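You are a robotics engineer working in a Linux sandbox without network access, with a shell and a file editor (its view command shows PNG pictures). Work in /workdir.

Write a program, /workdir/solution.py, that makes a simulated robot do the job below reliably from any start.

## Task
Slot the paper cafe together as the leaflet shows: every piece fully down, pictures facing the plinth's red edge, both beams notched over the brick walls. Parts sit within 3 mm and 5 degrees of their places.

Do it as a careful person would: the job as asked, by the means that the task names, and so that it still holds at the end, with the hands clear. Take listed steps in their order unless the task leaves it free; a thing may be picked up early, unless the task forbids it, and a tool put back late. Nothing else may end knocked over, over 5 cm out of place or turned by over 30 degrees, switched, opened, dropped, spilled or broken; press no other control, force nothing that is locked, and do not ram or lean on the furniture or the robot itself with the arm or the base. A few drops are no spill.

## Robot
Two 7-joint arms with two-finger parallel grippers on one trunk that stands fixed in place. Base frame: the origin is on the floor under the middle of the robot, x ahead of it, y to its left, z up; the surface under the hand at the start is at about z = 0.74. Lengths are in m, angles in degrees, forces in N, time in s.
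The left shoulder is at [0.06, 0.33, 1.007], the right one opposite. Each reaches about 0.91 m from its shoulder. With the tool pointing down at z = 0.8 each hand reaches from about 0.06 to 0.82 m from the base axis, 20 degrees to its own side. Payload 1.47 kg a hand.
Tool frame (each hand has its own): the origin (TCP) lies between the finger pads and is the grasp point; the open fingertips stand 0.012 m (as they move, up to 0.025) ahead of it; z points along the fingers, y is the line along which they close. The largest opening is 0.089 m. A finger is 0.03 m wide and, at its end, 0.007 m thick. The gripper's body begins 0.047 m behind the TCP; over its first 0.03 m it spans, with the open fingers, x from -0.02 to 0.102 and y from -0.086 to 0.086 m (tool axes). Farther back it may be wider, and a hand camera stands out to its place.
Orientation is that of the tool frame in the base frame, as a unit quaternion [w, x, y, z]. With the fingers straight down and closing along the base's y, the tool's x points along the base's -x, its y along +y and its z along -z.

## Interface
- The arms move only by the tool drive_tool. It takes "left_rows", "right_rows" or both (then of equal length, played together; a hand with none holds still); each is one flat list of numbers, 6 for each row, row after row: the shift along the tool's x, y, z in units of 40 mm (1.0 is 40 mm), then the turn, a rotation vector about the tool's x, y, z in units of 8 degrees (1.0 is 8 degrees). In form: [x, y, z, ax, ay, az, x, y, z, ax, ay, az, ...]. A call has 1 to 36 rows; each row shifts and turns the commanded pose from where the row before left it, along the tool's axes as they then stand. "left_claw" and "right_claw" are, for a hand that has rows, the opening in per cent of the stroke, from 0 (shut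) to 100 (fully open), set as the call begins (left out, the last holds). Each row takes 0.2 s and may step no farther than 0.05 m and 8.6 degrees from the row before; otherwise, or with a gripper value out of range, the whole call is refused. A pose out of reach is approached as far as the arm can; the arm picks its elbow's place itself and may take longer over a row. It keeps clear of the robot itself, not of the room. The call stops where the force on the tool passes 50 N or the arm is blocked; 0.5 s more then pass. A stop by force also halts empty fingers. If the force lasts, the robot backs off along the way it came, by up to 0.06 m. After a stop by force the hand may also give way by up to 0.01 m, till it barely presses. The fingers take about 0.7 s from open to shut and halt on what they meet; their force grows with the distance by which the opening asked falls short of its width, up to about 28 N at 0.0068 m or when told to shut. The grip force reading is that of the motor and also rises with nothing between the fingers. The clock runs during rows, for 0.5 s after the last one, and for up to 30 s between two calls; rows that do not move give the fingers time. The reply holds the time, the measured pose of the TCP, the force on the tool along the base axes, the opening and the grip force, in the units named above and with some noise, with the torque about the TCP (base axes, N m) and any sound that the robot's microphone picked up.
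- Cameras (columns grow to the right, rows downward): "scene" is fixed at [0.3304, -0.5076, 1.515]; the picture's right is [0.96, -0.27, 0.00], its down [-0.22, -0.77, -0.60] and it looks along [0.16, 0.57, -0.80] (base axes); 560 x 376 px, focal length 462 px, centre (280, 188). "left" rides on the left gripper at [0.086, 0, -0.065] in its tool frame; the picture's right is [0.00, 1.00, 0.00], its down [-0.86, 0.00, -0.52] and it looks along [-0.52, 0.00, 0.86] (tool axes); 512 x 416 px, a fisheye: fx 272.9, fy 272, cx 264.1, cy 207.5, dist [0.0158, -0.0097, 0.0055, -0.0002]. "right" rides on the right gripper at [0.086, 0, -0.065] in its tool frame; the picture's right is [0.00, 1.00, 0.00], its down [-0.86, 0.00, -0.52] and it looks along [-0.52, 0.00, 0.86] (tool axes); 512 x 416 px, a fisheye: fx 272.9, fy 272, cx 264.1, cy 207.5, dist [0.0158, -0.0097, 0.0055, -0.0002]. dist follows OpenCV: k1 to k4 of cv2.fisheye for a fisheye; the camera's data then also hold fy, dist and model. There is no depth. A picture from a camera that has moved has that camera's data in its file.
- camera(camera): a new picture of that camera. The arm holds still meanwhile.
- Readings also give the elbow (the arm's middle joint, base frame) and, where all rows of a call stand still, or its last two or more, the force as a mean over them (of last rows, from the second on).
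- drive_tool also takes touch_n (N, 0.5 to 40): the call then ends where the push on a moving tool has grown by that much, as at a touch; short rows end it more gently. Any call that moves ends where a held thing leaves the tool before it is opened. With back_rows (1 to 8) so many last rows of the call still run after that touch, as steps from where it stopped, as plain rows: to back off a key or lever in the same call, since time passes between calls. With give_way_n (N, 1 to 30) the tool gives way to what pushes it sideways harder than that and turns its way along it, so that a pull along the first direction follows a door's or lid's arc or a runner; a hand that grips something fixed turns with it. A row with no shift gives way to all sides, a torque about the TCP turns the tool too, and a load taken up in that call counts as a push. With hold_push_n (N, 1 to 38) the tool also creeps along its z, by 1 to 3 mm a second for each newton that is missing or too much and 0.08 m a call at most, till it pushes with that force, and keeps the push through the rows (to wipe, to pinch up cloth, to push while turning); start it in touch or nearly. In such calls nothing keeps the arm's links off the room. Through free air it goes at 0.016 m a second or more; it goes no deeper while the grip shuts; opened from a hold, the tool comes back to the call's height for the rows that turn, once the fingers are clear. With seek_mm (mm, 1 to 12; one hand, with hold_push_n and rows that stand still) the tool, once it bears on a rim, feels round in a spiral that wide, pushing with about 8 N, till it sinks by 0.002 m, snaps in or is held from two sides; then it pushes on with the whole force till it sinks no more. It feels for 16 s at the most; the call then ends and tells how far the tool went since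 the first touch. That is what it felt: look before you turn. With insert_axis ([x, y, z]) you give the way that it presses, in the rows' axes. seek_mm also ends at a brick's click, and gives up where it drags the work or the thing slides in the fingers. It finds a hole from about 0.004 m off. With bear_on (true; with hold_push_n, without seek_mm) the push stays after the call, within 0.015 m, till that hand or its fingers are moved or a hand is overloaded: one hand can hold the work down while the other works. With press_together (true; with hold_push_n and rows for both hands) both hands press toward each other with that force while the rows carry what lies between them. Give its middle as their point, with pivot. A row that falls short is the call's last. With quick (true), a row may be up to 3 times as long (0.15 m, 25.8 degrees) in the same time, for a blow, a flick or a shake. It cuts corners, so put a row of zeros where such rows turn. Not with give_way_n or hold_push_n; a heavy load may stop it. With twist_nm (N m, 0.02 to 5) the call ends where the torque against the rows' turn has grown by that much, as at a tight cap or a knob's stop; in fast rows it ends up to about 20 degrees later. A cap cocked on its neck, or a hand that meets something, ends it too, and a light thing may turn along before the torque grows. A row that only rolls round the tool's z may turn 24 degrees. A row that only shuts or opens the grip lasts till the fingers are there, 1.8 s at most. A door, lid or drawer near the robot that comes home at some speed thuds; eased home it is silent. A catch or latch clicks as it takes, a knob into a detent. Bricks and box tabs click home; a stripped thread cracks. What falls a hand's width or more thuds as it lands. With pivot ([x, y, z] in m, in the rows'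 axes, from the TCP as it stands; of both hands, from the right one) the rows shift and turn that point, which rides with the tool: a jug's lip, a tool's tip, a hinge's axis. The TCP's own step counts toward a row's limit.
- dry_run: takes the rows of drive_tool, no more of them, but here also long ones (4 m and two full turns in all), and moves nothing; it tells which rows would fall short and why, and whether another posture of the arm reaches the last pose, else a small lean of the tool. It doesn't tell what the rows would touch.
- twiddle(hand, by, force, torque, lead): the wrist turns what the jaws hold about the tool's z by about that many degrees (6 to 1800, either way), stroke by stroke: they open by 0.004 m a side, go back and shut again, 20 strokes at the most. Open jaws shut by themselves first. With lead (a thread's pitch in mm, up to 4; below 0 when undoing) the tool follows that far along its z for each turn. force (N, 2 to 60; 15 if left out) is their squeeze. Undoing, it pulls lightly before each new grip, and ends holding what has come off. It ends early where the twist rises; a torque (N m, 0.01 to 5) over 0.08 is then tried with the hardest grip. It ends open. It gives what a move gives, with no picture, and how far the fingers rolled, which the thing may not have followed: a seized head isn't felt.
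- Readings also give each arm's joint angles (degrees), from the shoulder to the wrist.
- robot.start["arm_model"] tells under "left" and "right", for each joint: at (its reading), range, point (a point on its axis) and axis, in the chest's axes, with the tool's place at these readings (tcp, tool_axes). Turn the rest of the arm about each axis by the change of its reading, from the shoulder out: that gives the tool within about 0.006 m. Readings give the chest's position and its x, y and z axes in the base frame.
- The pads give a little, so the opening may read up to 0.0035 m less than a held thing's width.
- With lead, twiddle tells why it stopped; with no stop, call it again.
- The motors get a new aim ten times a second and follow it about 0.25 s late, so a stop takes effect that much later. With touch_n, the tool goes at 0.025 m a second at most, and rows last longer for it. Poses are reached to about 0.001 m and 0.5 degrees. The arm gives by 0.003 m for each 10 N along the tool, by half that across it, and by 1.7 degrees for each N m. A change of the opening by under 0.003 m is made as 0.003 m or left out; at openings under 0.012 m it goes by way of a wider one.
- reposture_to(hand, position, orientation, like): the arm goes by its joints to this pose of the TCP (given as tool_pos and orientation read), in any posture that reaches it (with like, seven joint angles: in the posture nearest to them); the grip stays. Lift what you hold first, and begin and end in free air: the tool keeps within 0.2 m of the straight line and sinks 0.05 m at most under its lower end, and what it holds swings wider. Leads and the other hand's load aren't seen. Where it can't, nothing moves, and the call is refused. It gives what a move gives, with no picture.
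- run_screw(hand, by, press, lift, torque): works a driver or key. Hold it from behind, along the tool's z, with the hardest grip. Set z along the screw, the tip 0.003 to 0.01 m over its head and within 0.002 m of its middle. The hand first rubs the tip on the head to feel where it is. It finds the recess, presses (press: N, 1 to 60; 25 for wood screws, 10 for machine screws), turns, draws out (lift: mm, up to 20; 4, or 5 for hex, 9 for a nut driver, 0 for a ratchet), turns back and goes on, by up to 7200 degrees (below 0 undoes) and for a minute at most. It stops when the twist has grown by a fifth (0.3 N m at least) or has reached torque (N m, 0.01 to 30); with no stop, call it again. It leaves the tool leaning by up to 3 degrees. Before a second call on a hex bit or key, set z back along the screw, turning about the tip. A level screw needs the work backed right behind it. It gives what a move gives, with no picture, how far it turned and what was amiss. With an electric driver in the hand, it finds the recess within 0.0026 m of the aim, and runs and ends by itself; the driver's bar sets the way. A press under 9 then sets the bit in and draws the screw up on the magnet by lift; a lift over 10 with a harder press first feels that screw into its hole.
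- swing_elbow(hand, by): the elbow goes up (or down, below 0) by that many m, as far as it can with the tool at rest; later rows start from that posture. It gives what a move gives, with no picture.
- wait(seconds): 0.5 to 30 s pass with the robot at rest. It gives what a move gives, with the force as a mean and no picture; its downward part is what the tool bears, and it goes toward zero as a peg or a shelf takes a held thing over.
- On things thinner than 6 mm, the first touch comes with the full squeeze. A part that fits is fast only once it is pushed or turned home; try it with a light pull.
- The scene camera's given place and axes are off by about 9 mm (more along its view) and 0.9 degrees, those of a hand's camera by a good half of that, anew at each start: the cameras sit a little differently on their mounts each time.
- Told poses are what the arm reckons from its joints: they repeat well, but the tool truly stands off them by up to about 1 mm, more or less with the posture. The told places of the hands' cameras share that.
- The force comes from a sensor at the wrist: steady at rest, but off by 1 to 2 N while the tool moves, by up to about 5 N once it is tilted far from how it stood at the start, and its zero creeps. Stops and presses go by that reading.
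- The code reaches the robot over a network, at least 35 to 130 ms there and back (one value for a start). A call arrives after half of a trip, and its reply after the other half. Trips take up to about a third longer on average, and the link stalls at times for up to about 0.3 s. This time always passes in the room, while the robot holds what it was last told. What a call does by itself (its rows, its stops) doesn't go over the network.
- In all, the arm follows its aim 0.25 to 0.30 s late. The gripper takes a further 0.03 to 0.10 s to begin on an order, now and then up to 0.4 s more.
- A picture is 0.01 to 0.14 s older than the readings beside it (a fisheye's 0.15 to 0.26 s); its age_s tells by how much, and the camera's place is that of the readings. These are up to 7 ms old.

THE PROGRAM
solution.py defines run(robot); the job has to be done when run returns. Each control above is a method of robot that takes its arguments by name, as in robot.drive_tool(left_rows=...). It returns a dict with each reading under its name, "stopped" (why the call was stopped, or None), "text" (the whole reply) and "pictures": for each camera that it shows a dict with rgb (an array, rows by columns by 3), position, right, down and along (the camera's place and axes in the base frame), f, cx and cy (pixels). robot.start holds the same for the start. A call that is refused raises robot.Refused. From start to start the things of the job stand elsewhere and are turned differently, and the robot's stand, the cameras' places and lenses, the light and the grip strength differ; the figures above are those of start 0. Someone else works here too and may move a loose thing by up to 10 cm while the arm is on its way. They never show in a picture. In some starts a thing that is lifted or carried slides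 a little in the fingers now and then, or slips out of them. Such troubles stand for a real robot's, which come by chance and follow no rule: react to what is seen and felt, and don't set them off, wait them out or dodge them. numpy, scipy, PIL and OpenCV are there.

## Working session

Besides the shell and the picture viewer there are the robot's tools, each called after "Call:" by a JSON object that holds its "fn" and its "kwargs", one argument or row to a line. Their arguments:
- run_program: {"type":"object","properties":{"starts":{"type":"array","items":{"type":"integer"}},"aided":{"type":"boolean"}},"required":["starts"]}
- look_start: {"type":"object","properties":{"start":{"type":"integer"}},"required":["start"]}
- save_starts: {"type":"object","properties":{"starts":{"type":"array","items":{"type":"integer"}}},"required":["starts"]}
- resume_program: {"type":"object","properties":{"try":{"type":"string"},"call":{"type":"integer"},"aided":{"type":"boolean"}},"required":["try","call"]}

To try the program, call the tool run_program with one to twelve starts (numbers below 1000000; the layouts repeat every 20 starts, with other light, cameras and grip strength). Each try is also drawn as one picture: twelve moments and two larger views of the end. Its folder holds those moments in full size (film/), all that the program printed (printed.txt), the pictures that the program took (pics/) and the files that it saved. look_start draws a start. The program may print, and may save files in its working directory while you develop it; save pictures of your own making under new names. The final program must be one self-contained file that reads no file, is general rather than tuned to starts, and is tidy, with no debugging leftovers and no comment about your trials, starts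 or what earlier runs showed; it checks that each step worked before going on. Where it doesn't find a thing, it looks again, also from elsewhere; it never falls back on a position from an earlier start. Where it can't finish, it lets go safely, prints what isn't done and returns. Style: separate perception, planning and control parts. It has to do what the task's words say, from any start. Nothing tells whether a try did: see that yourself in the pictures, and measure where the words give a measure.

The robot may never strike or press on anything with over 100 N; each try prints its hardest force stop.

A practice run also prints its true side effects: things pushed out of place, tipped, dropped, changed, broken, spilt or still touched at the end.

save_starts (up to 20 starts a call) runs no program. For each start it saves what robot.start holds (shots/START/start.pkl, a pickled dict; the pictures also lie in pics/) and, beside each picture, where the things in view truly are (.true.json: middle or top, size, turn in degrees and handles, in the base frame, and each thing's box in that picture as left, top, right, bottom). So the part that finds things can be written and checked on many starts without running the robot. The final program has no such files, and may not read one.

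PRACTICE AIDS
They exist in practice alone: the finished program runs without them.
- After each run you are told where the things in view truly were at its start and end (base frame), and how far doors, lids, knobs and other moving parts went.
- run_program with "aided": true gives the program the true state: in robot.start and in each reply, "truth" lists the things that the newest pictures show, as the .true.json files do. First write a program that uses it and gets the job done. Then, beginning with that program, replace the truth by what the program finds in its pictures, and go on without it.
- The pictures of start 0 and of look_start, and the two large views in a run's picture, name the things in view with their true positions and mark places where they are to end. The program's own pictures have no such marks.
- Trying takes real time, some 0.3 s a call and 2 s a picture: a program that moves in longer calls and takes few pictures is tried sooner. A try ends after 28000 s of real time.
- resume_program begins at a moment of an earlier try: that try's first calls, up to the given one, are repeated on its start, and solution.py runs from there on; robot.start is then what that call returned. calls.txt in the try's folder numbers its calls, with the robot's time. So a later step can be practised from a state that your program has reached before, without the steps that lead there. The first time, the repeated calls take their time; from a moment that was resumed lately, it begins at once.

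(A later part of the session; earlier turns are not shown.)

```bash
cd /workdir && ls -la . src dev && wc -l src/*.py && cat src/1_geometry.py src/2_kit.py
```

```text
.:
total 52
drwxr-xr-x  9 agent agent  4096 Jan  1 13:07 .
drwxr-xr-x 22 root  root   4096 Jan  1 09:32 ..
drwxr-xr-x  2 agent agent  4096 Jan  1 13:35 dev
drwxr-xr-x  2 agent agent  4096 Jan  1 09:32 pics
drwxr-xr-x 20 agent agent  4096 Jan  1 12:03 runs
drwxr-xr-x 22 agent agent  4096 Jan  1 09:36 shots
-rw-r--r--  1 agent agent 15362 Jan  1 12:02 solution.py
drwxr-xr-x  2 agent agent  4096 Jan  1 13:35 src
drwxr-xr-x  3 agent agent  4096 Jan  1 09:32 start0
drwxr-xr-x  2 agent agent  4096 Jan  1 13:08 view

dev:
total 276
drwxr-xr-x 2 agent agent  4096 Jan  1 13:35 .
drwxr-xr-x 9 agent agent  4096 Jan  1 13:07 ..
-rw-r--r-- 1 agent agent  1011 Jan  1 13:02 a1.py
-rw-r--r-- 1 agent agent  1723 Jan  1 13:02 a2.py
-rw-r--r-- 1 agent agent  5548 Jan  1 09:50 base.py
-rw-r--r-- 1 agent agent  2776 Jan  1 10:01 cal.py
-rw-r--r-- 1 agent agent 15362 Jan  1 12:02 drop1.py
-rw-r--r-- 1 agent agent  1183 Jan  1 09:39 ex1.py
-rw-r--r-- 1 agent agent  2038 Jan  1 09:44 ex2.py
-rw-r--r-- 1 agent agent  1173 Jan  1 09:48 ex3.py
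-rw-r--r-- 1 agent agent  3205 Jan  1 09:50 ex4.py
-rw-r--r-- 1 agent agent 13146 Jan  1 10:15 ex5.py
-rw-r--r-- 1 agent agent   553 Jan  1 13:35 k1.py
-rw-r--r-- 1 agent agent  1476 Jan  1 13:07 lib.py
-rw-r--r-- 1 agent agent  1902 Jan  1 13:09 p1.py
-rw-r--r-- 1 agent agent  1536 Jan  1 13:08 p2.py
-rw-r--r-- 1 agent agent  1791 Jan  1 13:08 p3.py
-rw-r--r-- 1 agent agent  2701 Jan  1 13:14 p4.py
-rw-r--r-- 1 agent agent  1547 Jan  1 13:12 p5.py
-rw-r--r-- 1 agent agent 11957 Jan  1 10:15 proto.py
-rw-r--r-- 1 agent agent  2582 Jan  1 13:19 q1.py
-rw-r--r-- 1 agent agent 13052 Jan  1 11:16 stat1.py
-rw-r--r-- 1 agent agent 12434 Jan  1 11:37 stat2.py
-rw-r--r-- 1 agent agent   354 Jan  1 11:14 t1.py
-rw-r--r-- 1 agent agent  1255 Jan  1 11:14 t2.py
-rw-r--r-- 1 agent agent   354 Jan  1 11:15 t3.py
-rw-r--r-- 1 agent agent   530 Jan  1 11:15 t4.py
-rw-r--r-- 1 agent agent   807 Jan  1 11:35 t5.py
-rw-r--r-- 1 agent agent  1077 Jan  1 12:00 t6.py
-rw-r--r-- 1 agent agent   613 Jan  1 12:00 t7.py
-rw-r--r-- 1 agent agent   483 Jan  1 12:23 t8.py
-rw-r--r-- 1 agent agent  1402 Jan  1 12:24 t9.py
-rw-r--r-- 1 agent agent 87410 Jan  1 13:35 whole.py

src:
total 108
drwxr-xr-x 2 agent agent  4096 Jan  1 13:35 .
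drwxr-xr-x 9 agent agent  4096 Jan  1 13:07 ..
-rw-r--r-- 1 agent agent  4534 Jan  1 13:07 1_geometry.py
-rw-r--r-- 1 agent agent 13325 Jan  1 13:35 2_kit.py
-rw-r--r-- 1 agent agent 17993 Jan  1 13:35 3_perception.py
-rw-r--r-- 1 agent agent 22212 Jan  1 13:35 4_planning.py
-rw-r--r-- 1 agent agent  7472 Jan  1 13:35 5_control.py
-rw-r--r-- 1 agent agent 21874 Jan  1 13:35 6_job.py
  117 src/1_geometry.py
  230 src/2_kit.py
  320 src/3_perception.py
  388 src/4_planning.py
  175 src/5_control.py
  440 src/6_job.py
 1670 total
"""Slots the paper cafe together with two arms.

Lengths are in mm and angles in degrees. A pose is a 4x4 matrix; most functions also take stacks of them.
Unless named otherwise, poses are in the kit's frame: the origin is the middle of the plinth's top,
x points away from the red edge and z points up. In a piece's own frame the origin is the middle of
its foot, x points to the right of its picture, y up the picture and z out of it.

Parts: geometry, the kit, perception, planning, control, the job.
"""
import itertools
from collections import namedtuple

import cv2
import numpy as np
from numpy.linalg import inv, norm
from scipy.optimize import least_squares
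from scipy.spatial.transform import Rotation

RANDOM = np.random.default_rng(0)


# ---------------------------------------------------------------------------------------------
# Geometry
# ---------------------------------------------------------------------------------------------

def vector(*parts):
    return np.stack(np.broadcast_arrays(*parts), -1).astype(float)


def unit(v):
    return v / (norm(v, axis=-1, keepdims=True) + 1e-12)


def frame(position=(0, 0, 0), turn=(0, 0, 0)):
    """Pose from a position and a rotation vector."""
    position, turn = np.broadcast_arrays(position, turn)
    pose = np.zeros(position.shape[:-1] + (4, 4))
    matrices = Rotation.from_rotvec(np.radians(turn).reshape(-1, 3)).as_matrix()
    pose[..., :3, :3] = matrices.reshape(position.shape[:-1] + (3, 3))
    pose[..., :3, 3] = position
    pose[..., 3, 3] = 1
    return pose


def shift(x=0, y=0, z=0):
    return frame(vector(x, y, z))


def spin(x=0, y=0, z=0):
    return frame(turn=vector(x, y, z))


def nudge(six):
    return frame(six[..., :3], six[..., 3:])


def six_of(pose):
    """Position and rotation vector of a pose: the inverse of nudge."""
    turn = Rotation.from_matrix(pose[..., :3, :3].reshape(-1, 3, 3)).as_rotvec(degrees=True)
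    return np.concatenate([pose[..., :3, 3], turn.reshape(pose.shape[:-2] + (3,))], -1)


def apart(a, b):
    """Distance and angle between poses."""
    six = six_of(inv(a) @ b)
    return norm(six[..., :3], axis=-1), norm(six[..., 3:], axis=-1)


def carry(pose, points):
    return np.asarray(points) @ np.swapaxes(pose[..., :3, :3], -1, -2) + pose[..., None, :3, 3]


def combinations(*values):
    return np.array(list(itertools.product(*values)), float).T


DOWN = spin(y=180)

Solid = namedtuple('Solid', 'pose half paint', defaults=[None])


def box(x, y, z, paint=None):
    """Solid that spans three ranges. Its paint is a colour or a function of points in the solid."""
    low, high = np.sort([x, y, z], axis=1).T
    return Solid(frame((low + high) / 2), (high - low) / 2, paint)


def moved(pose, solids, grown=0):
    return [Solid(pose @ solid.pose, solid.half + grown, solid.paint) for solid in solids]


def gaps(poses, movers, obstacles, far=40):
    """Separation (pose, mover, obstacle) between boxes by their separating axes, capped at far."""
    a, half_a = poses[:, None] @ np.array([s.pose for s in movers]), np.array([s.half for s in movers])
    b, half_b = np.array([s.pose for s in obstacles]), np.array([s.half for s in obstacles])
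    extent_a = (abs(a[..., :3, :3]) @ half_a[:, :, None])[..., 0]
    extent_b = (abs(b[:, :3, :3]) @ half_b[:, :, None])[..., 0]
    between = a[:, :, None, :3, 3] - b[:, :3, 3]
    result = np.minimum((abs(between) - extent_a[:, :, None] - extent_b).max(-1), far)
    n, i, j = np.nonzero(result < far)
    axes_a, axes_b = np.swapaxes(a[n, i, :3, :3], 1, 2), np.swapaxes(b[j, :3, :3], 1, 2)
    crossed = np.cross(axes_a[:, :, None], axes_b[:, None]).reshape(-1, 9, 3)
    crossed = np.where(norm(crossed, axis=-1, keepdims=True) > 1e-3, unit(crossed), axes_a[:, :1])
    axes = np.concatenate([axes_a, axes_b, crossed], 1)
    spans = (abs(axes @ between[n, i, j, :, None]) - abs(axes @ a[n, i, :3, :3]) @ half_a[i, :, None]
             - abs(axes @ b[j, :3, :3]) @ half_b[j, :, None])
    result[n, i, j] = np.minimum(spans.max((1, 2)), far)
    return result


def strike(solid, origins, rays):
    """Where rays enter a solid: the distance (infinite for a miss) and the point in the solid's frame."""
    axes = solid.pose[:3, :3]
    start, along = (origins - solid.pose[:3, 3]) @ axes, rays @ axes + 1e-9
    middle, spread = -start / along, solid.half / abs(along)
    enter, leave = (middle - spread).max(-1), (middle + spread).min(-1)
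    return np.where((enter < leave) & (enter > 0), enter, np.inf), start + enter[..., None] * along


# ---------------------------------------------------------------------------------------------
# The kit: what the pieces look like, where the leaflet puts them, and the board that holds them
# ---------------------------------------------------------------------------------------------

WHITE, GREY, BLACK, CREAM = (176, 168, 151), (146, 146, 141), (38, 36, 33), (172, 155, 116)
RED, PINK, YELLOW, ORANGE = (140, 45, 41), (172, 98, 108), (172, 135, 41), (135, 62, 38)
GREEN, TEAL, BLUE, SKY = (62, 99, 50), (40, 90, 82), (52, 71, 110), (122, 146, 158)
BROWN, TAN, UMBER, BRICK = (92, 55, 38), (118, 82, 46), (56, 40, 32), (140, 68, 36)
KRAFT, MAT, TILE, SAND = (160, 132, 90), (51, 67, 84), (198, 184, 154), (152, 126, 84)

THICKNESS, TAB_DEPTH, NOTCH_DEPTH, SQUARE = 3, 12, 10, 15
BOARD_TOP, TABLE_TOP = -16, -27
RAILS = [(x, side * 222, 98) for x in (-110, -45, 30, 120) for side in (1, -1)] + [(127, 0, 80)]
STANDING = spin(z=-90) @ spin(x=90)


def rect(colour, left, right, bottom, top):
    return colour, [(left, bottom), (right, bottom), (right, top), (left, top)]


def oval(colour, x, y, across, up=None):
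    angles = np.radians(np.arange(0, 360, 15))
    return colour, vector(x + across * np.cos(angles), y + (up or across) * np.sin(angles))


def mug(colour, x, y):
    return colour, [(x - 4.5, y), (x + 4.5, y), (x + 3.4, y + 1.5), (x + 4.4, y + 9.5), (x - 4.4, y + 9.5),
                    (x - 3.4, y + 1.5)]


def mirrored(points):
    return [(-x, y) for x, y in points]


def symmetric(right_half):
    return right_half + mirrored(right_half[::-1])


def notch(x, mouth, floor):
    lead = (mouth + floor) / 2
    return [(x + 4.5, mouth), (x + 2, lead), (x + 2, floor), (x - 2, floor), (x - 2, lead), (x - 4.5, mouth)]


class Artwork:
    """A cutout's outline and print as a picture, and weighted samples of it for matching."""
    SCALE = 4

    def __init__(self, tab, outline, shapes, both_sides=False):
        self.tab, self.both_sides = tab, both_sides
        self.width, self.height = 2 * max(abs(x) for x, _ in outline), max(y for _, y in outline)
        if tab:
            outline = [(1.5 - tab / 2, 0), (tab / 2 - 1.5, 0), (tab / 2, 2), (tab / 2, TAB_DEPTH), *outline,
                       (-tab / 2, TAB_DEPTH), (-tab / 2, 2)]
        size = int(self.height * self.SCALE) + 1, int(self.width * self.SCALE) + 1
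        self.picture, self.mask = np.full(size + (3,), WHITE, np.uint8), np.zeros(size, np.uint8)
        for canvas, layers in ((self.picture, shapes), (self.mask, [(1, outline)])):
            for colour, points in layers:
                corners = np.round(np.add(points, (self.width / 2, 0)) * self.SCALE).astype(np.int32)
                cv2.fillPoly(canvas, [corners], colour)
        rows, columns = np.nonzero(self.mask)
        self.points = vector(columns / self.SCALE - self.width / 2, rows / self.SCALE, 0)
        self.centre = shift(y=self.height / 2)
        faces = (-THICKNESS / 2, THICKNESS / 2)
        self.solids = [box((-self.width / 2, self.width / 2), (TAB_DEPTH * bool(tab), self.height), faces)]
        if tab:
            self.solids.append(box((-tab / 2, tab / 2), (0, TAB_DEPTH), faces))
        self.drawn = box((-self.width / 2, self.width / 2), (0, self.height), faces, self.paint)
        self.rough, self.fine = self.swatch(140, 2.0, 0), self.swatch(1100, 0.5, 4)
        contour = cv2.findContours(self.mask, cv2.RETR_EXTERNAL, cv2.CHAIN_APPROX_NONE)[0][0][:, 0] / self.SCALE
        contour = contour[::len(contour) // 40]
        self.rim = np.r_[vector(contour[:, 0] - self.width / 2, contour[:, 1], 0), self.rough.points[::8]]

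    def paint(self, points):
        rows, columns = ((points[:, 1::-1] + (self.height / 2, self.width / 2)) * self.SCALE).astype(int).T
        printed = (abs(points[:, 2]) if self.both_sides else points[:, 2]) > THICKNESS / 2 - 0.01
        colours = np.where(printed[:, None], self.picture[rows, columns], KRAFT)
        return np.where(self.mask[rows, columns, None], colours, np.nan)

    def swatch(self, count, blur, edge_bias):
        inside = self.mask > 0
        picture = cv2.GaussianBlur(self.picture.astype(np.float32), (0, 0), blur * self.SCALE)
        shades = self.mask * (picture.mean(-1) + 100).astype(np.float32)
        contrast = cv2.morphologyEx(shades, cv2.MORPH_GRADIENT, np.ones((7, 7)), borderValue=0)
        odds = np.cumsum(1 + edge_bias * np.minimum(contrast[inside] / 60, 1))
        chosen = np.searchsorted(odds, (np.arange(count) + RANDOM.random(count)) * odds[-1] / count)
        front = picture[inside][chosen]
        back = front if self.both_sides else np.broadcast_to(KRAFT, front.shape)
        return Swatch(self.points[chosen], np.array([back, front], np.float32), THICKNESS / 2, blur > 1)


Swatch = namedtuple('Swatch', 'points colours relief soft')


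def chair(colour, facing):
    turned = list if facing > 0 else mirrored
    outline = [(12.3, 12), (12.6, 35), (3, 36), (-2, 40), (-2.2, 54), (-12.3, 54), (-12.3, 12)]
    bars = [(-11, -3, 37, 52.7), (-11, -7.8, 12, 37), (7.8, 10.8, 12, 29), (-11, 12, 28.3, 34), (-8, 8, 17.8, 20.2)]
    return Artwork(16, turned(outline)[::facing], [(colour, turned(rect(colour, *bar)[1])) for bar in bars])


def brick_wall():
    courses = [(row, 12 + 8 * row) for row in range(13)]
    return Artwork(80, symmetric([(60, 12), (60, 112), *notch(40, 112, 102)]), [
        rect(CREAM, -60, 60, 12, 112),
        *(rect(BRICK, x + 0.6, x + 15.4, y + 0.4, y + 7.2) for row, y in courses
          for x in range(-64 - row % 2 * 8, 64, 16)),
        rect(WHITE, -22.2, 22.2, 37.5, 74), oval(WHITE, 0, 74, 22.2), rect(SKY, -20.2, 20.2, 39.5, 74),
        oval(SKY, 0, 74, 20.2), rect(WHITE, -0.8, 0.8, 39, 95), rect(WHITE, -21, 21, 65.8, 67.4)], True)


def cafe_pieces():
    """The pieces in the leaflet's order, each with its place on the plinth."""
    beam = [*notch(80, 0, NOTCH_DEPTH)[::-1], (91, 0), (91, 27)]
    flags = (RED, YELLOW, TEAL, PINK, RED, YELLOW, RED, PINK, TEAL, YELLOW, RED)
    blooms = ((-13.2, 33), (-4.4, 35), (4.6, 32), (13, 33.8))
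    espresso = Artwork(34, symmetric([(25.5, 12), (25.5, 61), (19.5, 66), (18.5, 72)]), [
        rect(RED, -24.4, 24.4, 12, 61.6), rect(GREY, -20, 20, 47.6, 58.6), rect(BLACK, -17, 17, 18, 44),
        rect(GREY, -20, 20, 14.6, 18), oval(WHITE, 0, 53.2, 3.7),
        *(oval(BLACK, x, 53.2, 2.2) for x in (-14, -8, 8, 14)), *(mug(WHITE, x, 18.6) for x in (-9, 8.4)),
        *(rect(GREY, x - 4.4, x + 4.4, 36.4, 44) for x in (-8.7, 8.7)),
        *(mug(YELLOW, x, 61.6) for x in (-14, -1, 12))])
    dresser = Artwork(40, symmetric([(26.5, 12), (26.5, 79)]), [
        rect(BROWN, -25.3, 25.3, 12, 77.4), rect(CREAM, -21, 21, 56.4, 73), rect(CREAM, -21, 21, 37.4, 54),
        rect(TAN, -21, -1.8, 14.6, 33.4), rect(TAN, 1.8, 21, 14.6, 33.4),
        mug(RED, -14, 56.6), mug(TEAL, 0, 56.6), mug(PINK, 13.4, 56.6),
        *(rect(UMBER, x - 4.4, x + 4.4, 37.4, 48.4) for x in (-13.5, 0.4, 13.4))])
    counter = Artwork(56, [(38, 12), (38, 34), (40, 36), (40, 41), (33, 44), (31.5, 53.5), (11, 53.5), (9, 45),
                           (2, 42), (-5, 44), (-9, 52), (-18, 59), (-27, 53), (-32, 44), (-40, 41), (-40, 36),
                           (-38, 34), (-38, 12)], [
        oval(GREY, -18.3, 40, 12, 15), rect(PINK, -26.4, -10, 41, 48), rect(GREY, 11.8, 31.2, 40, 52),
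        rect(BLACK, 14.6, 28.2, 47, 50.4), rect(TEAL, -36.7, 36.7, 12, 36), rect(BROWN, -39.4, 39.4, 36, 40)])
    plant = Artwork(14.5, symmetric([(11, 12), (13.8, 30), (12, 37), (15.5, 52), (15, 58), (6, 61), (1, 65)]), [
        (GREEN, symmetric([(4.5, 31), (10, 39), (14, 49), (14.3, 56), (9, 56), (7, 59.5), (3, 59), (1, 63.5)])),
        (ORANGE, symmetric([(9.5, 12), (11, 28), (12.3, 28), (12.3, 31.5)]))])
    table = Artwork(20, symmetric([(14.5, 12), (18.5, 19), (16.5, 39), (13, 43), (12.5, 49.5)]), [
        rect(BLACK, -13, 13, 11.6, 14), rect(BLACK, -1.7, 1.7, 14, 19), (YELLOW, symmetric([(17.2, 19), (15.5, 38)])),
        *(oval(CREAM, x, y, 1.1) for x in (-10.2, -3.4, 3.4, 10.2) for y in (24, 32)),
        rect(UMBER, -11.5, -2.5, 47, 48), rect(UMBER, 2.5, 11.5, 47, 48)])
    flowers = Artwork(28, symmetric([(19.5, 12), (19.5, 35), (17, 38.7), (4, 40)]), [
        *(oval(GREEN, x, 25.8, 4.8, 4.2) for x, _ in blooms), rect(PINK, -18, 18, 12, 23),
        *(oval(PINK, x, y, 4.4) for x, y in blooms), *(oval(YELLOW, x, y, 1.4) for x, y in blooms)])
    chalkboard = Artwork(22, symmetric([(15.5, 12), (12, 48.5)]), [
        (BROWN, symmetric([(14.3, 12), (11, 47)])), (BLACK, symmetric([(14, 14), (11.2, 44.5)])),
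        mug(WHITE, -0.7, 30.5), *(rect(GREY, -8.2, x, y, y + 1.2) for x, y in ((6, 17), (4.4, 21), (3.4, 25)))])
    striped = Artwork(100, symmetric([(74, 12), (74, 112)]), [
        *(rect(CREAM, x, x + 4.8, 40, 112) for x in range(-75, 75, 10)), rect(TAN, -74, 74, 12, 40),
        *(rect(colour, x - size, x + size, 97 - size, 93 + size) for x in (-44, 44)
          for colour, size in ((UMBER, 13), (WHITE, 11.2))),
        rect(TEAL, -50.5, -40, 88.5, 100.5), rect(RED, 37.5, 48, 88.5, 100.5),
        oval(UMBER, 0, 96, 10), oval(WHITE, 0, 96, 8.4)])
    bunting = Artwork(0, symmetric(beam), [
        rect(SKY, -91, 91, 0, 27),
        *((colour, [(x - 6, 23.2), (x + 6, 23.2), (x, 6)]) for colour, x in zip(flags, range(-70, 71, 14)))], True)
    awning = Artwork(0, symmetric(beam + [(28.5, 27), (22, 33), (12, 36.8), (4, 38)]), [
        *(rect(RED, x, x + 9.8, 0, 27) for x in range(-95, 95, 20)), oval(UMBER, 0, 22, 29, 15)])
    bricks, tabbed, notched = brick_wall(), -TAB_DEPTH, 100 - 2 * NOTCH_DEPTH
    return [Piece(name, art, frame((x, y, z), (0, 0, yaw)) @ STANDING) for name, art, x, y, z, yaw in (
        ('espresso machine', espresso, 36, 36, tabbed, 0), ('dresser', dresser, 36, -34, tabbed, 0),
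        ('pot plant', plant, 9, -52, tabbed, 0), ('counter', counter, 9, 20, tabbed, 0),
        ('blue chair', chair(BLUE, -1), -19, -37, tabbed, 0), ('round table', table, -19, -2, tabbed, 0),
        ('red chair', chair(RED, 1), -19, 33, tabbed, 0),
        ('flower box', flowers, -52, 50, tabbed, 0), ('chalkboard', chalkboard, -52, -54, tabbed, 0),
        ('striped wall', striped, 64, 0, tabbed, 0),
        ('left brick wall', bricks, 0, 80, tabbed, 90), ('right brick wall', bricks, 0, -80, tabbed, -90),
        ('bunting beam', bunting, 40, 0, notched, 0), ('awning beam', awning, -40, 0, notched, 0))]


class Piece:
    """A cutout: its seat, its pose (None while that is unknown) and where it was last known to be."""

    def __init__(self, name, art, seat):
        self.name, self.art, self.seat = name, art, seat
        self.seats = [seat, seat @ spin(y=180)] if art.both_sides else [seat]
        self.depth = TAB_DEPTH if art.tab else 2 * NOTCH_DEPTH
        self.slot = moved(seat, [box((-art.tab / 2, art.tab / 2), (0, TAB_DEPTH + 2), (-2, 2))])[0]
        self.pose, self.last_seen, self.attempts = None, seat[:3, 3], 0

    def lose(self, pose):
        self.pose, self.last_seen = None, (pose @ self.art.centre)[:3, 3]

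    def nearest_seat(self):
        return min(self.seats, key=lambda seat: apart(seat, self.pose)[1])

    def within(self, distance, angle, pivot):
        if self.pose is None:
            return False
        off, turned = apart(self.nearest_seat() @ pivot, self.pose @ pivot)
        return off < distance and turned < angle

    def in_slot(self):
        return bool(self.art.tab) and self.within(4, 9, np.eye(4))

    def seated(self):
        """Within the job's limits, with room for error. Walls and beams have to stand truer to fit each other."""
        return self.within(2.3, 1.5 if self.art.width > 100 and self.art.tab else 4.5, self.art.centre)

    def rail_place(self):
        """Its upright pose in the rail that it stands in, if any."""
        x, y, z = self.pose[:3, 3]
        for rail_x, rail_y, half in RAILS:
            if abs(x - rail_x) < 3 and abs(y - rail_y) < half and abs(z - BOARD_TOP) < 3:
                for place in shift(rail_x, y, BOARD_TOP) @ STANDING @ spin(y=np.array([0, 180])):
                    if apart(place, self.pose)[1] < 9:
                        return place
        return None


def kit_solids(pieces):
    """The plinth, the board with its rails and brackets, and the table."""
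    def floor(points):
        light = np.floor(points[:, :2] / SQUARE).sum(-1, keepdims=True) % 2 == 0
        colours = np.where(points[:, :1] < -66, RED, np.where(light, TILE, SAND))
        colours[points[:, 2] < 7.99] = UMBER
        colours[distance_to([piece.slot for piece in pieces], points * (1, 1, 0)) < 0] = BLACK
        return colours

    solids = [box((-75, 75), (-92, 92), (BOARD_TOP, 0), floor),
              box((-140, 150), (-325, 325), (BOARD_TOP - 1, BOARD_TOP), MAT),
              box((-145, 155), (-330, 330), (TABLE_TOP, BOARD_TOP - 0.1), KRAFT)]
    for (x, y, half), side in itertools.product(RAILS, (1, -1)):
        solids.append(box((x + 2 * side, x + 8 * side), (y - half, y + half), (BOARD_TOP, -5), KRAFT))
    for x, y in itertools.product((1, -1), (1, -1)):
        solids.append(box((58 * x, 81 * x), (75 * y, 98 * y), (BOARD_TOP, -8), KRAFT))
    return solids


TABLE = box((-600, 600), (-700, 700), (TABLE_TOP - 40, TABLE_TOP))
LEAFLET = box((235, 600), (-400, 400), (TABLE_TOP, 250))
```

```bash
cd /workdir && cat src/3_perception.py
```

```text
# ---------------------------------------------------------------------------------------------
# Perception: pictures are compared with a model of the scene
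# ---------------------------------------------------------------------------------------------

OPPONENT = np.float32([[1 / 3, 1, 0.5], [1 / 3, -1, 0.5], [1 / 3, 0, -1]])
PIECE_TOLERANCE, SCENE_TOLERANCE = np.float32([0.24, 0.14, 0.14]), np.float32([0.25, 0.07, 0.08])
SHADE, HUE_LIMIT = np.float32([1, -0.1, -0.05]), 0.06


def tones(rgb):
    """Log brightness and two log hues, so that light and shade only add a constant."""
    return np.log(np.asarray(rgb, np.float32) + 40) @ OPPONENT


def mismatch(difference, tolerance):
    """From 0 for equal tones to 1 for unrelated ones."""
    squared = np.square(difference) @ tolerance ** -2
    return squared / (squared + 1)


class View:
    """A picture with its lens, the camera's pose, and what is known to lie before that camera."""

    def __init__(self, picture):
        self.rgb = np.asarray(picture['rgb'], np.float32)
        self.focal = np.float32([picture['f'], picture.get('fy', picture['f'])])
        self.centre = np.float32([picture['cx'], picture['cy']])
        self.fisheye = picture.get('model') == 'fisheye'
        self.distortion = np.float32([*picture['dist'][::-1], 1]) if self.fisheye else None
        axes = Rotation.from_matrix(np.column_stack([picture[key] for key in ('right', 'down', 'along')]))
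        self.told = frame(np.multiply(picture['position'], 1000), axes.as_rotvec(degrees=True))
        self.pose = self.told
        self.tones = [tones(cv2.GaussianBlur(self.rgb, (0, 0), blur)) for blur in (0.5, 2.2)]
        self.depth = np.where(self.tones[1][..., 0] > np.log(42), 1e5, 0).astype(np.float32)
        self.novelty = np.full(self.depth.shape, 0.7, np.float32)

    def pixels(self, points):
        """Projects points that are given in the camera's frame."""
        radius = np.hypot(points[..., 0], points[..., 1]) + 1e-6
        if self.fisheye:
            angle = np.arctan2(radius, points[..., 2])
            scale = angle * np.polyval(self.distortion, angle * angle) / radius
        else:
            scale = 1 / np.maximum(points[..., 2], 1e-3)
        return points[..., :2] * scale[..., None] * self.focal + self.centre

    def rays(self, pixels):
        """Directions, in the fisheye camera's frame, of pixels."""
        plane = (pixels - self.centre) / self.focal
        radius = angle = norm(plane, axis=-1, keepdims=True) + 1e-9
        for _ in range(3):
            angle = radius / np.polyval(self.distortion, angle * angle)
        return np.concatenate([plane / radius * np.sin(angle), np.cos(angle)], -1)

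    def expect(self, scenery, hands):
        """Draws the known scene to learn what it hides and which pixels it does not explain."""
        height, width = self.depth.shape
        rays = self.rays(vector(*np.meshgrid(range(width), range(height)))).reshape(-1, 3) @ self.pose[:3, :3].T
        depth, colours, faces, level = render([TABLE, *scenery, *hands], self.pose[:3, 3], rays)
        seen, expected, known = self.tones[0].reshape(-1, 3), tones(colours), np.isfinite(colours[:, 0])
        cast = np.median((seen - expected)[known & level], 0) if (known & level).sum() > 1000 else 0
        self.tones = [image - np.float32(cast) for image in self.tones]
        seen = self.tones[0].reshape(-1, 3)
        for face in np.unique(faces[known & ~level]):
            pixels = np.nonzero(faces == face)[0]
            expected[pixels] += np.clip(np.median(seen[pixels, 0] - expected[pixels, 0]), -0.9, 0.2) * SHADE
        spots = self.pose[:3, 3] + depth[:, None] * rays
        table = ~known & (abs(spots - (0, 0, TABLE_TOP)) < (210, 400, 0.1)).all(-1)
        expected[~known] = np.median(seen[table], 0) if table.any() else tones(WHITE)
        seen, expected = self.tones[0], expected.reshape(height, width, 3)
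        low, high = cv2.erode(expected, np.ones((5, 5))), cv2.dilate(expected, np.ones((5, 5)))
        excess = seen - np.clip(seen, low - np.float32([0.2, 0.02, 0.02]), high + np.float32([0.05, 0.03, 0.03]))
        contrast = cv2.morphologyEx(seen[..., 0], cv2.MORPH_GRADIENT, np.ones((7, 7)))
        missing = np.clip(1 - 3 * contrast / np.clip((high - low)[..., 0], 1e-3, 0.4), 0, 1)
        missing *= ((high - low)[..., 0] > 0.2) & (cv2.erode(known.reshape(height, width) * 1.0, np.ones((5, 5))) > 0)
        self.novelty = np.maximum(mismatch(excess, SCENE_TOLERANCE), missing)
        plinth = known & (abs(spots[:, 2]) < 0.01)
        self.plinth_missing = plinth.sum() > 3000 and self.novelty.ravel()[plinth].mean() > 0.4
        self.depth = np.minimum(self.depth, np.float32(depth.reshape(height, width)))
        self.familiar = (known | table).reshape(height, width)


def lookup(image, pixels, how=cv2.INTER_LINEAR):
    return cv2.remap(image, np.ascontiguousarray(pixels, np.float32), None, how)


def render(solids, origin, rays):
    """For each ray: how far it goes, the colour (NaN if unpainted) and number of the face it meets,
    and whether that face looks up."""
    depth, colours = np.full(len(rays), 1e6), np.full((len(rays), 3), np.nan)
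    faces, level = np.zeros(len(rays), int), np.zeros(len(rays), bool)
    for number, solid in enumerate(solids):
        towards = solid.pose[:3, 3] - origin
        beyond = towards @ towards - solid.half @ solid.half
        near = np.nonzero(rays @ towards > (np.sqrt(beyond) if beyond > 0 else -np.inf))[0]
        distance, points = strike(solid, origin, rays[near])
        hit = distance < depth[near]
        near, distance, points = near[hit], distance[hit], points[hit]
        paint = np.nan if solid.paint is None else solid.paint
        if callable(paint):
            paint = paint(points * 0.9999)
            hit = np.isfinite(paint[:, 0])
            near, distance, points, paint = near[hit], distance[hit], points[hit], paint[hit]
        axis = (abs(points) - solid.half).argmax(-1)
        depth[near], colours[near], faces[near] = distance, paint, 3 * number + axis
        level[near] = abs(solid.pose[2, axis]) > 0.9
    return depth, colours, faces, level


def weigh(swatch, poses, views):
    """For each pose: by how much the swatch explains the pixels it covers better than the known scene
    does, and how much of the pictures it covers. A full view from 200 mm counts as one."""
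    gain, cover = np.zeros(len(poses)), np.zeros(len(poses))
    points, colours = np.float32(swatch.points), tones(swatch.colours)
    for view, first in itertools.product(views, range(0, len(poses), 400)):
        batch = slice(first, first + 400)
        seen = inv(view.pose) @ poses[batch]
        facing = -(seen[:, :3, 2] * seen[:, :3, 3]).sum(-1)
        spots = carry(np.float32(seen @ shift(z=np.sign(facing) * swatch.relief)), points)
        pixels, distance = view.pixels(spots), np.sqrt(np.square(spots) @ np.ones(3, np.float32))
        visible = lookup(view.depth, pixels, cv2.INTER_NEAREST) > distance - 1.5
        area = visible * np.float32(abs(facing)[:, None] * 200 ** 2 / len(points)) / distance / np.maximum(distance, 150) ** 2
        difference = lookup(view.tones[swatch.soft], pixels) - colours[(facing > 0).astype(int)]
        shade = area[:, None] @ difference / (area.sum(-1)[:, None, None] + 1e-9)
        light = shade[..., :1] * SHADE
        difference -= light + np.clip(shade - light, -HUE_LIMIT, HUE_LIMIT)
        gain[batch] += (area * (lookup(view.novelty, pixels) - mismatch(difference, PIECE_TOLERANCE))).sum(-1)
        cover[batch] += area.sum(-1)
    return gain, cover


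def climb(score, poses, spread, pivot, rounds, brood, keep):
    """Improves the best few poses by ever smaller random steps about a pivot. Returns them, best first."""
    scores = score(poses)
    best = np.argsort(-scores)[:keep]
    poses, scores = poses[best], scores[best]
    rows = np.arange(len(poses))
    for scale in np.geomspace(1, 0.1, rounds):
        steps = RANDOM.normal(size=(len(poses), brood, 6)) * spread * scale
        trials = poses[:, None] @ pivot @ nudge(steps * (RANDOM.random(steps.shape) < 0.7)) @ inv(pivot)
        tried = score(trials.reshape(-1, 4, 4)).reshape(len(poses), brood)
        winners = tried.argmax(1)
        better = tried[rows, winners] > scores
        poses[better], scores[better] = trials[rows, winners][better], tried[rows, winners][better]
    return poses[np.argsort(-scores)]


def distance_to(solids, points):
    """Distance of points from the nearest solid, negative inside it."""
    nearest = np.full(points.shape[:-1], 50, np.float32)
    for solid in solids:
        beyond = abs(carry(np.float32(inv(solid.pose)), points)) - np.float32(solid.half)
        nearest = np.minimum(nearest, np.maximum(np.maximum(beyond[..., 0], beyond[..., 1]), beyond[..., 2]))
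    return nearest


Sighting = namedtuple('Sighting', 'pose gain match cover')


class Finder:
    """Finds one cutout in some views. Given supports, it has to rest on them, or in a slot, without sinking in."""

    def __init__(self, art, views, supports=(), slots=()):
        self.art, self.views, self.supports, self.slots = art, views, supports, slots

    def implausibility(self, poses):
        if not self.supports:
            return 0
        points = carry(np.float32(poses), np.float32(self.art.rim))
        distance = distance_to(self.supports, points)
        distance[distance_to(self.slots, points) < 1] = THICKNESS / 2
        sunk, afloat = np.clip(1.2 - distance, 0, 3).mean(-1), np.clip(distance.min(-1) - 2.5, 0, 20)
        return len(self.views) * (0.15 * sunk + 0.008 * afloat)

    def rough(self, poses):
        return weigh(self.art.rough, poses, self.views)[0] - self.implausibility(poses)

    def fine(self, poses):
        return weigh(self.art.fine, poses, self.views)[0] - self.implausibility(poses)

    def polish(self, poses, freedom, pivot):
        """The best of some roughly right poses, fitted closely along the free axes."""
        spread = np.array([1, 1, 1, 2, 2, 1.5]) * (np.asarray(freedom) > 0)
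        pose = climb(self.fine, climb(self.fine, poses, 1.5 * spread, pivot, 8, 16, 4), 0.7 * spread, pivot, 12, 30, 1)
        gain, cover = self.fine(pose)[0], weigh(self.art.fine, pose, self.views)[1][0]
        return Sighting(pose[0], gain, gain / (cover + 0.03), cover)

    def near(self, guesses, doubt, pivot):
        """Doubt tells how far the guesses may be off along and about each axis of the pivot."""
        guesses = np.reshape(guesses, (-1, 4, 4))
        steps = nudge(RANDOM.uniform(-1, 1, (800 // len(guesses), 1, 6)) * doubt)
        poses = (guesses @ pivot @ steps @ inv(pivot)).reshape(-1, 4, 4)
        poses = climb(self.rough, poses, np.minimum(np.divide(doubt, 2), 4), pivot, 6, 16, 12)
        return self.polish(np.concatenate([guesses, poses]), doubt, pivot)

    def in_rails(self, taken):
        """The piece stands in a rail, beside the solids that are already taken."""
        places = np.array([shift(x, y + along, BOARD_TOP) @ STANDING for x, y, half in RAILS
                           for along in np.arange(-half, half, 3)])
        places = places[distance_to(taken, carry(places, self.art.rough.points)).min(-1) > 0]
        freedom = np.array([2, 0, 0, 2, 0, 0])
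        poses = climb(self.rough, np.concatenate([places, places @ spin(y=180)]), freedom, np.eye(4), 4, 10, 24)
        return self.polish(poses, freedom, np.eye(4))

    def anywhere(self, around, radius):
        """The piece may lie in any pose within the radius of a place."""
        centre, size = self.art.centre, max(self.art.width, self.art.height)
        middles = self.likely_spots(around, radius, size, 9000)
        poses = frame(middles, Rotation.random(len(middles), RANDOM).as_rotvec(degrees=True))
        heading, flip, *slope = RANDOM.uniform((0, 0, -12, -12), (360, 2, 12, 12), (len(middles) // 3, 4)).T
        poses[::3] = frame(middles[::3], vector(*slope, 0)) @ spin(z=heading) @ spin(y=180 * np.floor(flip))
        poses[1::3] = frame(middles[1::3], vector(*slope, 0)) @ spin(z=heading) @ STANDING
        spread = np.array([size / 10 + 3, size / 10 + 3, 4, 12, 12, 12])
        poses = climb(self.rough, poses @ inv(centre), spread, centre, 8, 8, 240)
        poses = distinct(climb(self.rough, poses, spread / 2, centre, 8, 16, 60), centre, 6)
        flip, roll = combinations((0, 180), range(0, 360, 90))
        poses = (poses[:, None] @ centre @ spin(y=flip) @ spin(z=roll) @ inv(centre)).reshape(-1, 4, 4)
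        poses = distinct(climb(self.rough, poses, spread * 0.6, centre, 14, 16, 48), centre, 6)
        return max((self.polish(pose[None], np.ones(6), centre) for pose in poses), key=lambda found: found.gain)

    def likely_spots(self, around, radius, size, count):
        """Random spots, most of them where every view shows something unexplained."""
        steps = np.arange(-radius, radius, 4.0)
        x, y, z = np.meshgrid(around[0] + steps, around[1] + steps, np.arange(TABLE_TOP, 115, 4.0), indexing='ij')
        spots = vector(x, y, z).reshape(len(steps), -1, 3)
        votes = np.zeros(spots.shape[:2])
        for view in self.views:
            seen = carry(inv(view.pose), spots)
            pixels = view.pixels(seen)
            visible = lookup(view.depth, pixels, cv2.INTER_NEAREST) > norm(seen, axis=-1)
            votes += visible * (lookup(cv2.GaussianBlur(view.novelty, (0, 0), size / 12), pixels) - 0.1)
        odds = np.maximum(votes.ravel(), 1e-3) ** 4
        return spots.reshape(-1, 3)[RANDOM.choice(len(odds), count, p=odds / odds.sum())]


def distinct(poses, centre, count):
    kept = [poses[0]]
    for pose in poses:
        distance, angle = apart(np.array(kept) @ centre, pose @ centre)
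        if len(kept) < count and ((distance > 8) | (angle > 25)).all():
            kept.append(pose)
    return np.array(kept)


def kit_swatch(solids):
    """Samples of the bare kit as it looks from above, smoothed so that the chequer does not show."""
    x, y = np.meshgrid(np.arange(-140, 151, 2.0), np.arange(-326, 327, 2.0))
    spots = vector(x, y, -1e5).reshape(-1, 3)
    depth, colours, _, _ = render(solids, np.array([0, 0, 1e5]), unit(spots))
    spots = unit(spots) * depth[:, None] + (0, 0, 1e5)
    colours = cv2.GaussianBlur(colours.reshape(x.shape + (3,)), (0, 0), 1.5).reshape(-1, 3)
    odds = np.where((abs(spots[:, :2]) < (90, 107)).all(-1), 4.0, 1.0)
    chosen = RANDOM.choice(len(spots), 700, p=odds / odds.sum())
    return Swatch(spots[chosen], np.float32([colours[chosen]] * 2), 0, True)


def find_kit(swatch, views, guess, reach, turn):
    """The kit's pose within reach and turn of a guess, in the frame that the views are given in."""
    count = int(np.clip(reach * reach * turn / 400, 300, 30000))
    poses = guess @ nudge(RANDOM.uniform(-1, 1, (count, 6)) * (reach, reach, 0, 0, 0, turn))
    sparse = swatch._replace(points=swatch.points[:150], colours=swatch.colours[:, :150])
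    poses = climb(lambda tried: weigh(sparse, tried, views)[0], poses, np.array([15, 15, 0, 0, 0, 6]), np.eye(4), 6, 12, 80)
    pose = climb(lambda tried: weigh(swatch, tried, views)[0], poses, np.array([6, 6, 3, 0, 0, 2]), np.eye(4), 12, 20, 5)[:1]
    gain, cover = weigh(swatch, pose, views)
    return Sighting(pose[0], gain[0], gain[0] / (cover[0] + 0.003), cover[0])


def chequer_corners(view, kit, reach):
    """The chequer's corners (on the plinth, in the picture) within reach of where the kit's pose puts them."""
    grain, half, slack = 0.4, 11, int(reach / 0.4)
    signs = np.sign(np.arange(-half, half + 1, dtype=np.float32))
    template = cv2.GaussianBlur(np.outer(signs, signs), (0, 0), 1.5)
    steps = np.arange(-half - slack, half + slack + 1) * grain
    patch, to_camera = vector(*np.meshgrid(steps, steps, indexing='ij'), 0), inv(view.pose) @ kit
    grey, corners, found = view.rgb.mean(-1), [], []
    for i, j in itertools.product(range(-3, 5), range(-5, 6)):
        corner = vector(i, j, 0) * SQUARE
        scores = cv2.matchTemplate(lookup(grey, view.pixels(carry(to_camera, patch + corner))),
                                   template * (-1) ** (i + j), cv2.TM_CCOEFF_NORMED)
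        a, b = np.unravel_index(scores.argmax(), scores.shape)
        if scores[a, b] > 0.88 and 0 < min(a, b) and max(a, b) < 2 * slack:
            offset = vector(a + summit(*scores[a - 1:a + 2, b]), b + summit(*scores[a, b - 1:b + 2]), slack)
            corners.append(corner)
            found.append(corner + (offset - slack) * grain)
    return np.reshape(corners, (-1, 3)), view.pixels(carry(to_camera, np.reshape(found, (-1, 3))))


def summit(before, middle, after):
    return 0.5 * (before - after) / (before - 2 * middle + after - 1e-9)


def fit_plinth(view, kit, doubt, reach):
    """The kit's pose refined on the chequer's corners, or None if too few of them show."""
    for slack in (reach, 1.6):
        corners, pixels = chequer_corners(view, kit, slack)
        if len(corners) < 8:
            return None

        def residuals(steps):
            errors = view.pixels(carry(inv(view.pose) @ kit @ nudge(steps * doubt), corners)) - pixels
            return np.r_[errors.ravel() / 0.2, steps]

        fit = least_squares(residuals, np.zeros(6), loss='soft_l1')
        kit = kit @ nudge(fit.x * doubt)
    return kit if np.median(abs(fit.fun)) < 1.5 else None


def calibrate(mount, kit, sightings):
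    """A camera's pose on its hand and the kit's pose, from tool poses and the kit as seen at each."""
    def solution(x):
        return mount @ nudge(x[:6]), kit @ nudge(np.r_[x[6:9], 0, 0, x[9]])

    def residuals(x):
        camera, plinth = solution(x)
        errors = six_of(np.array([inv(plinth) @ tool @ camera @ seen for tool, seen in sightings]))
        return np.r_[(errors / (0.25, 0.25, 0.25, 0.15, 0.15, 0.08)).ravel(), x[:6] / (6, 6, 6, 0.7, 0.7, 0.7)]

    return solution(least_squares(residuals, np.zeros(10), loss='soft_l1', f_scale=2).x)
```

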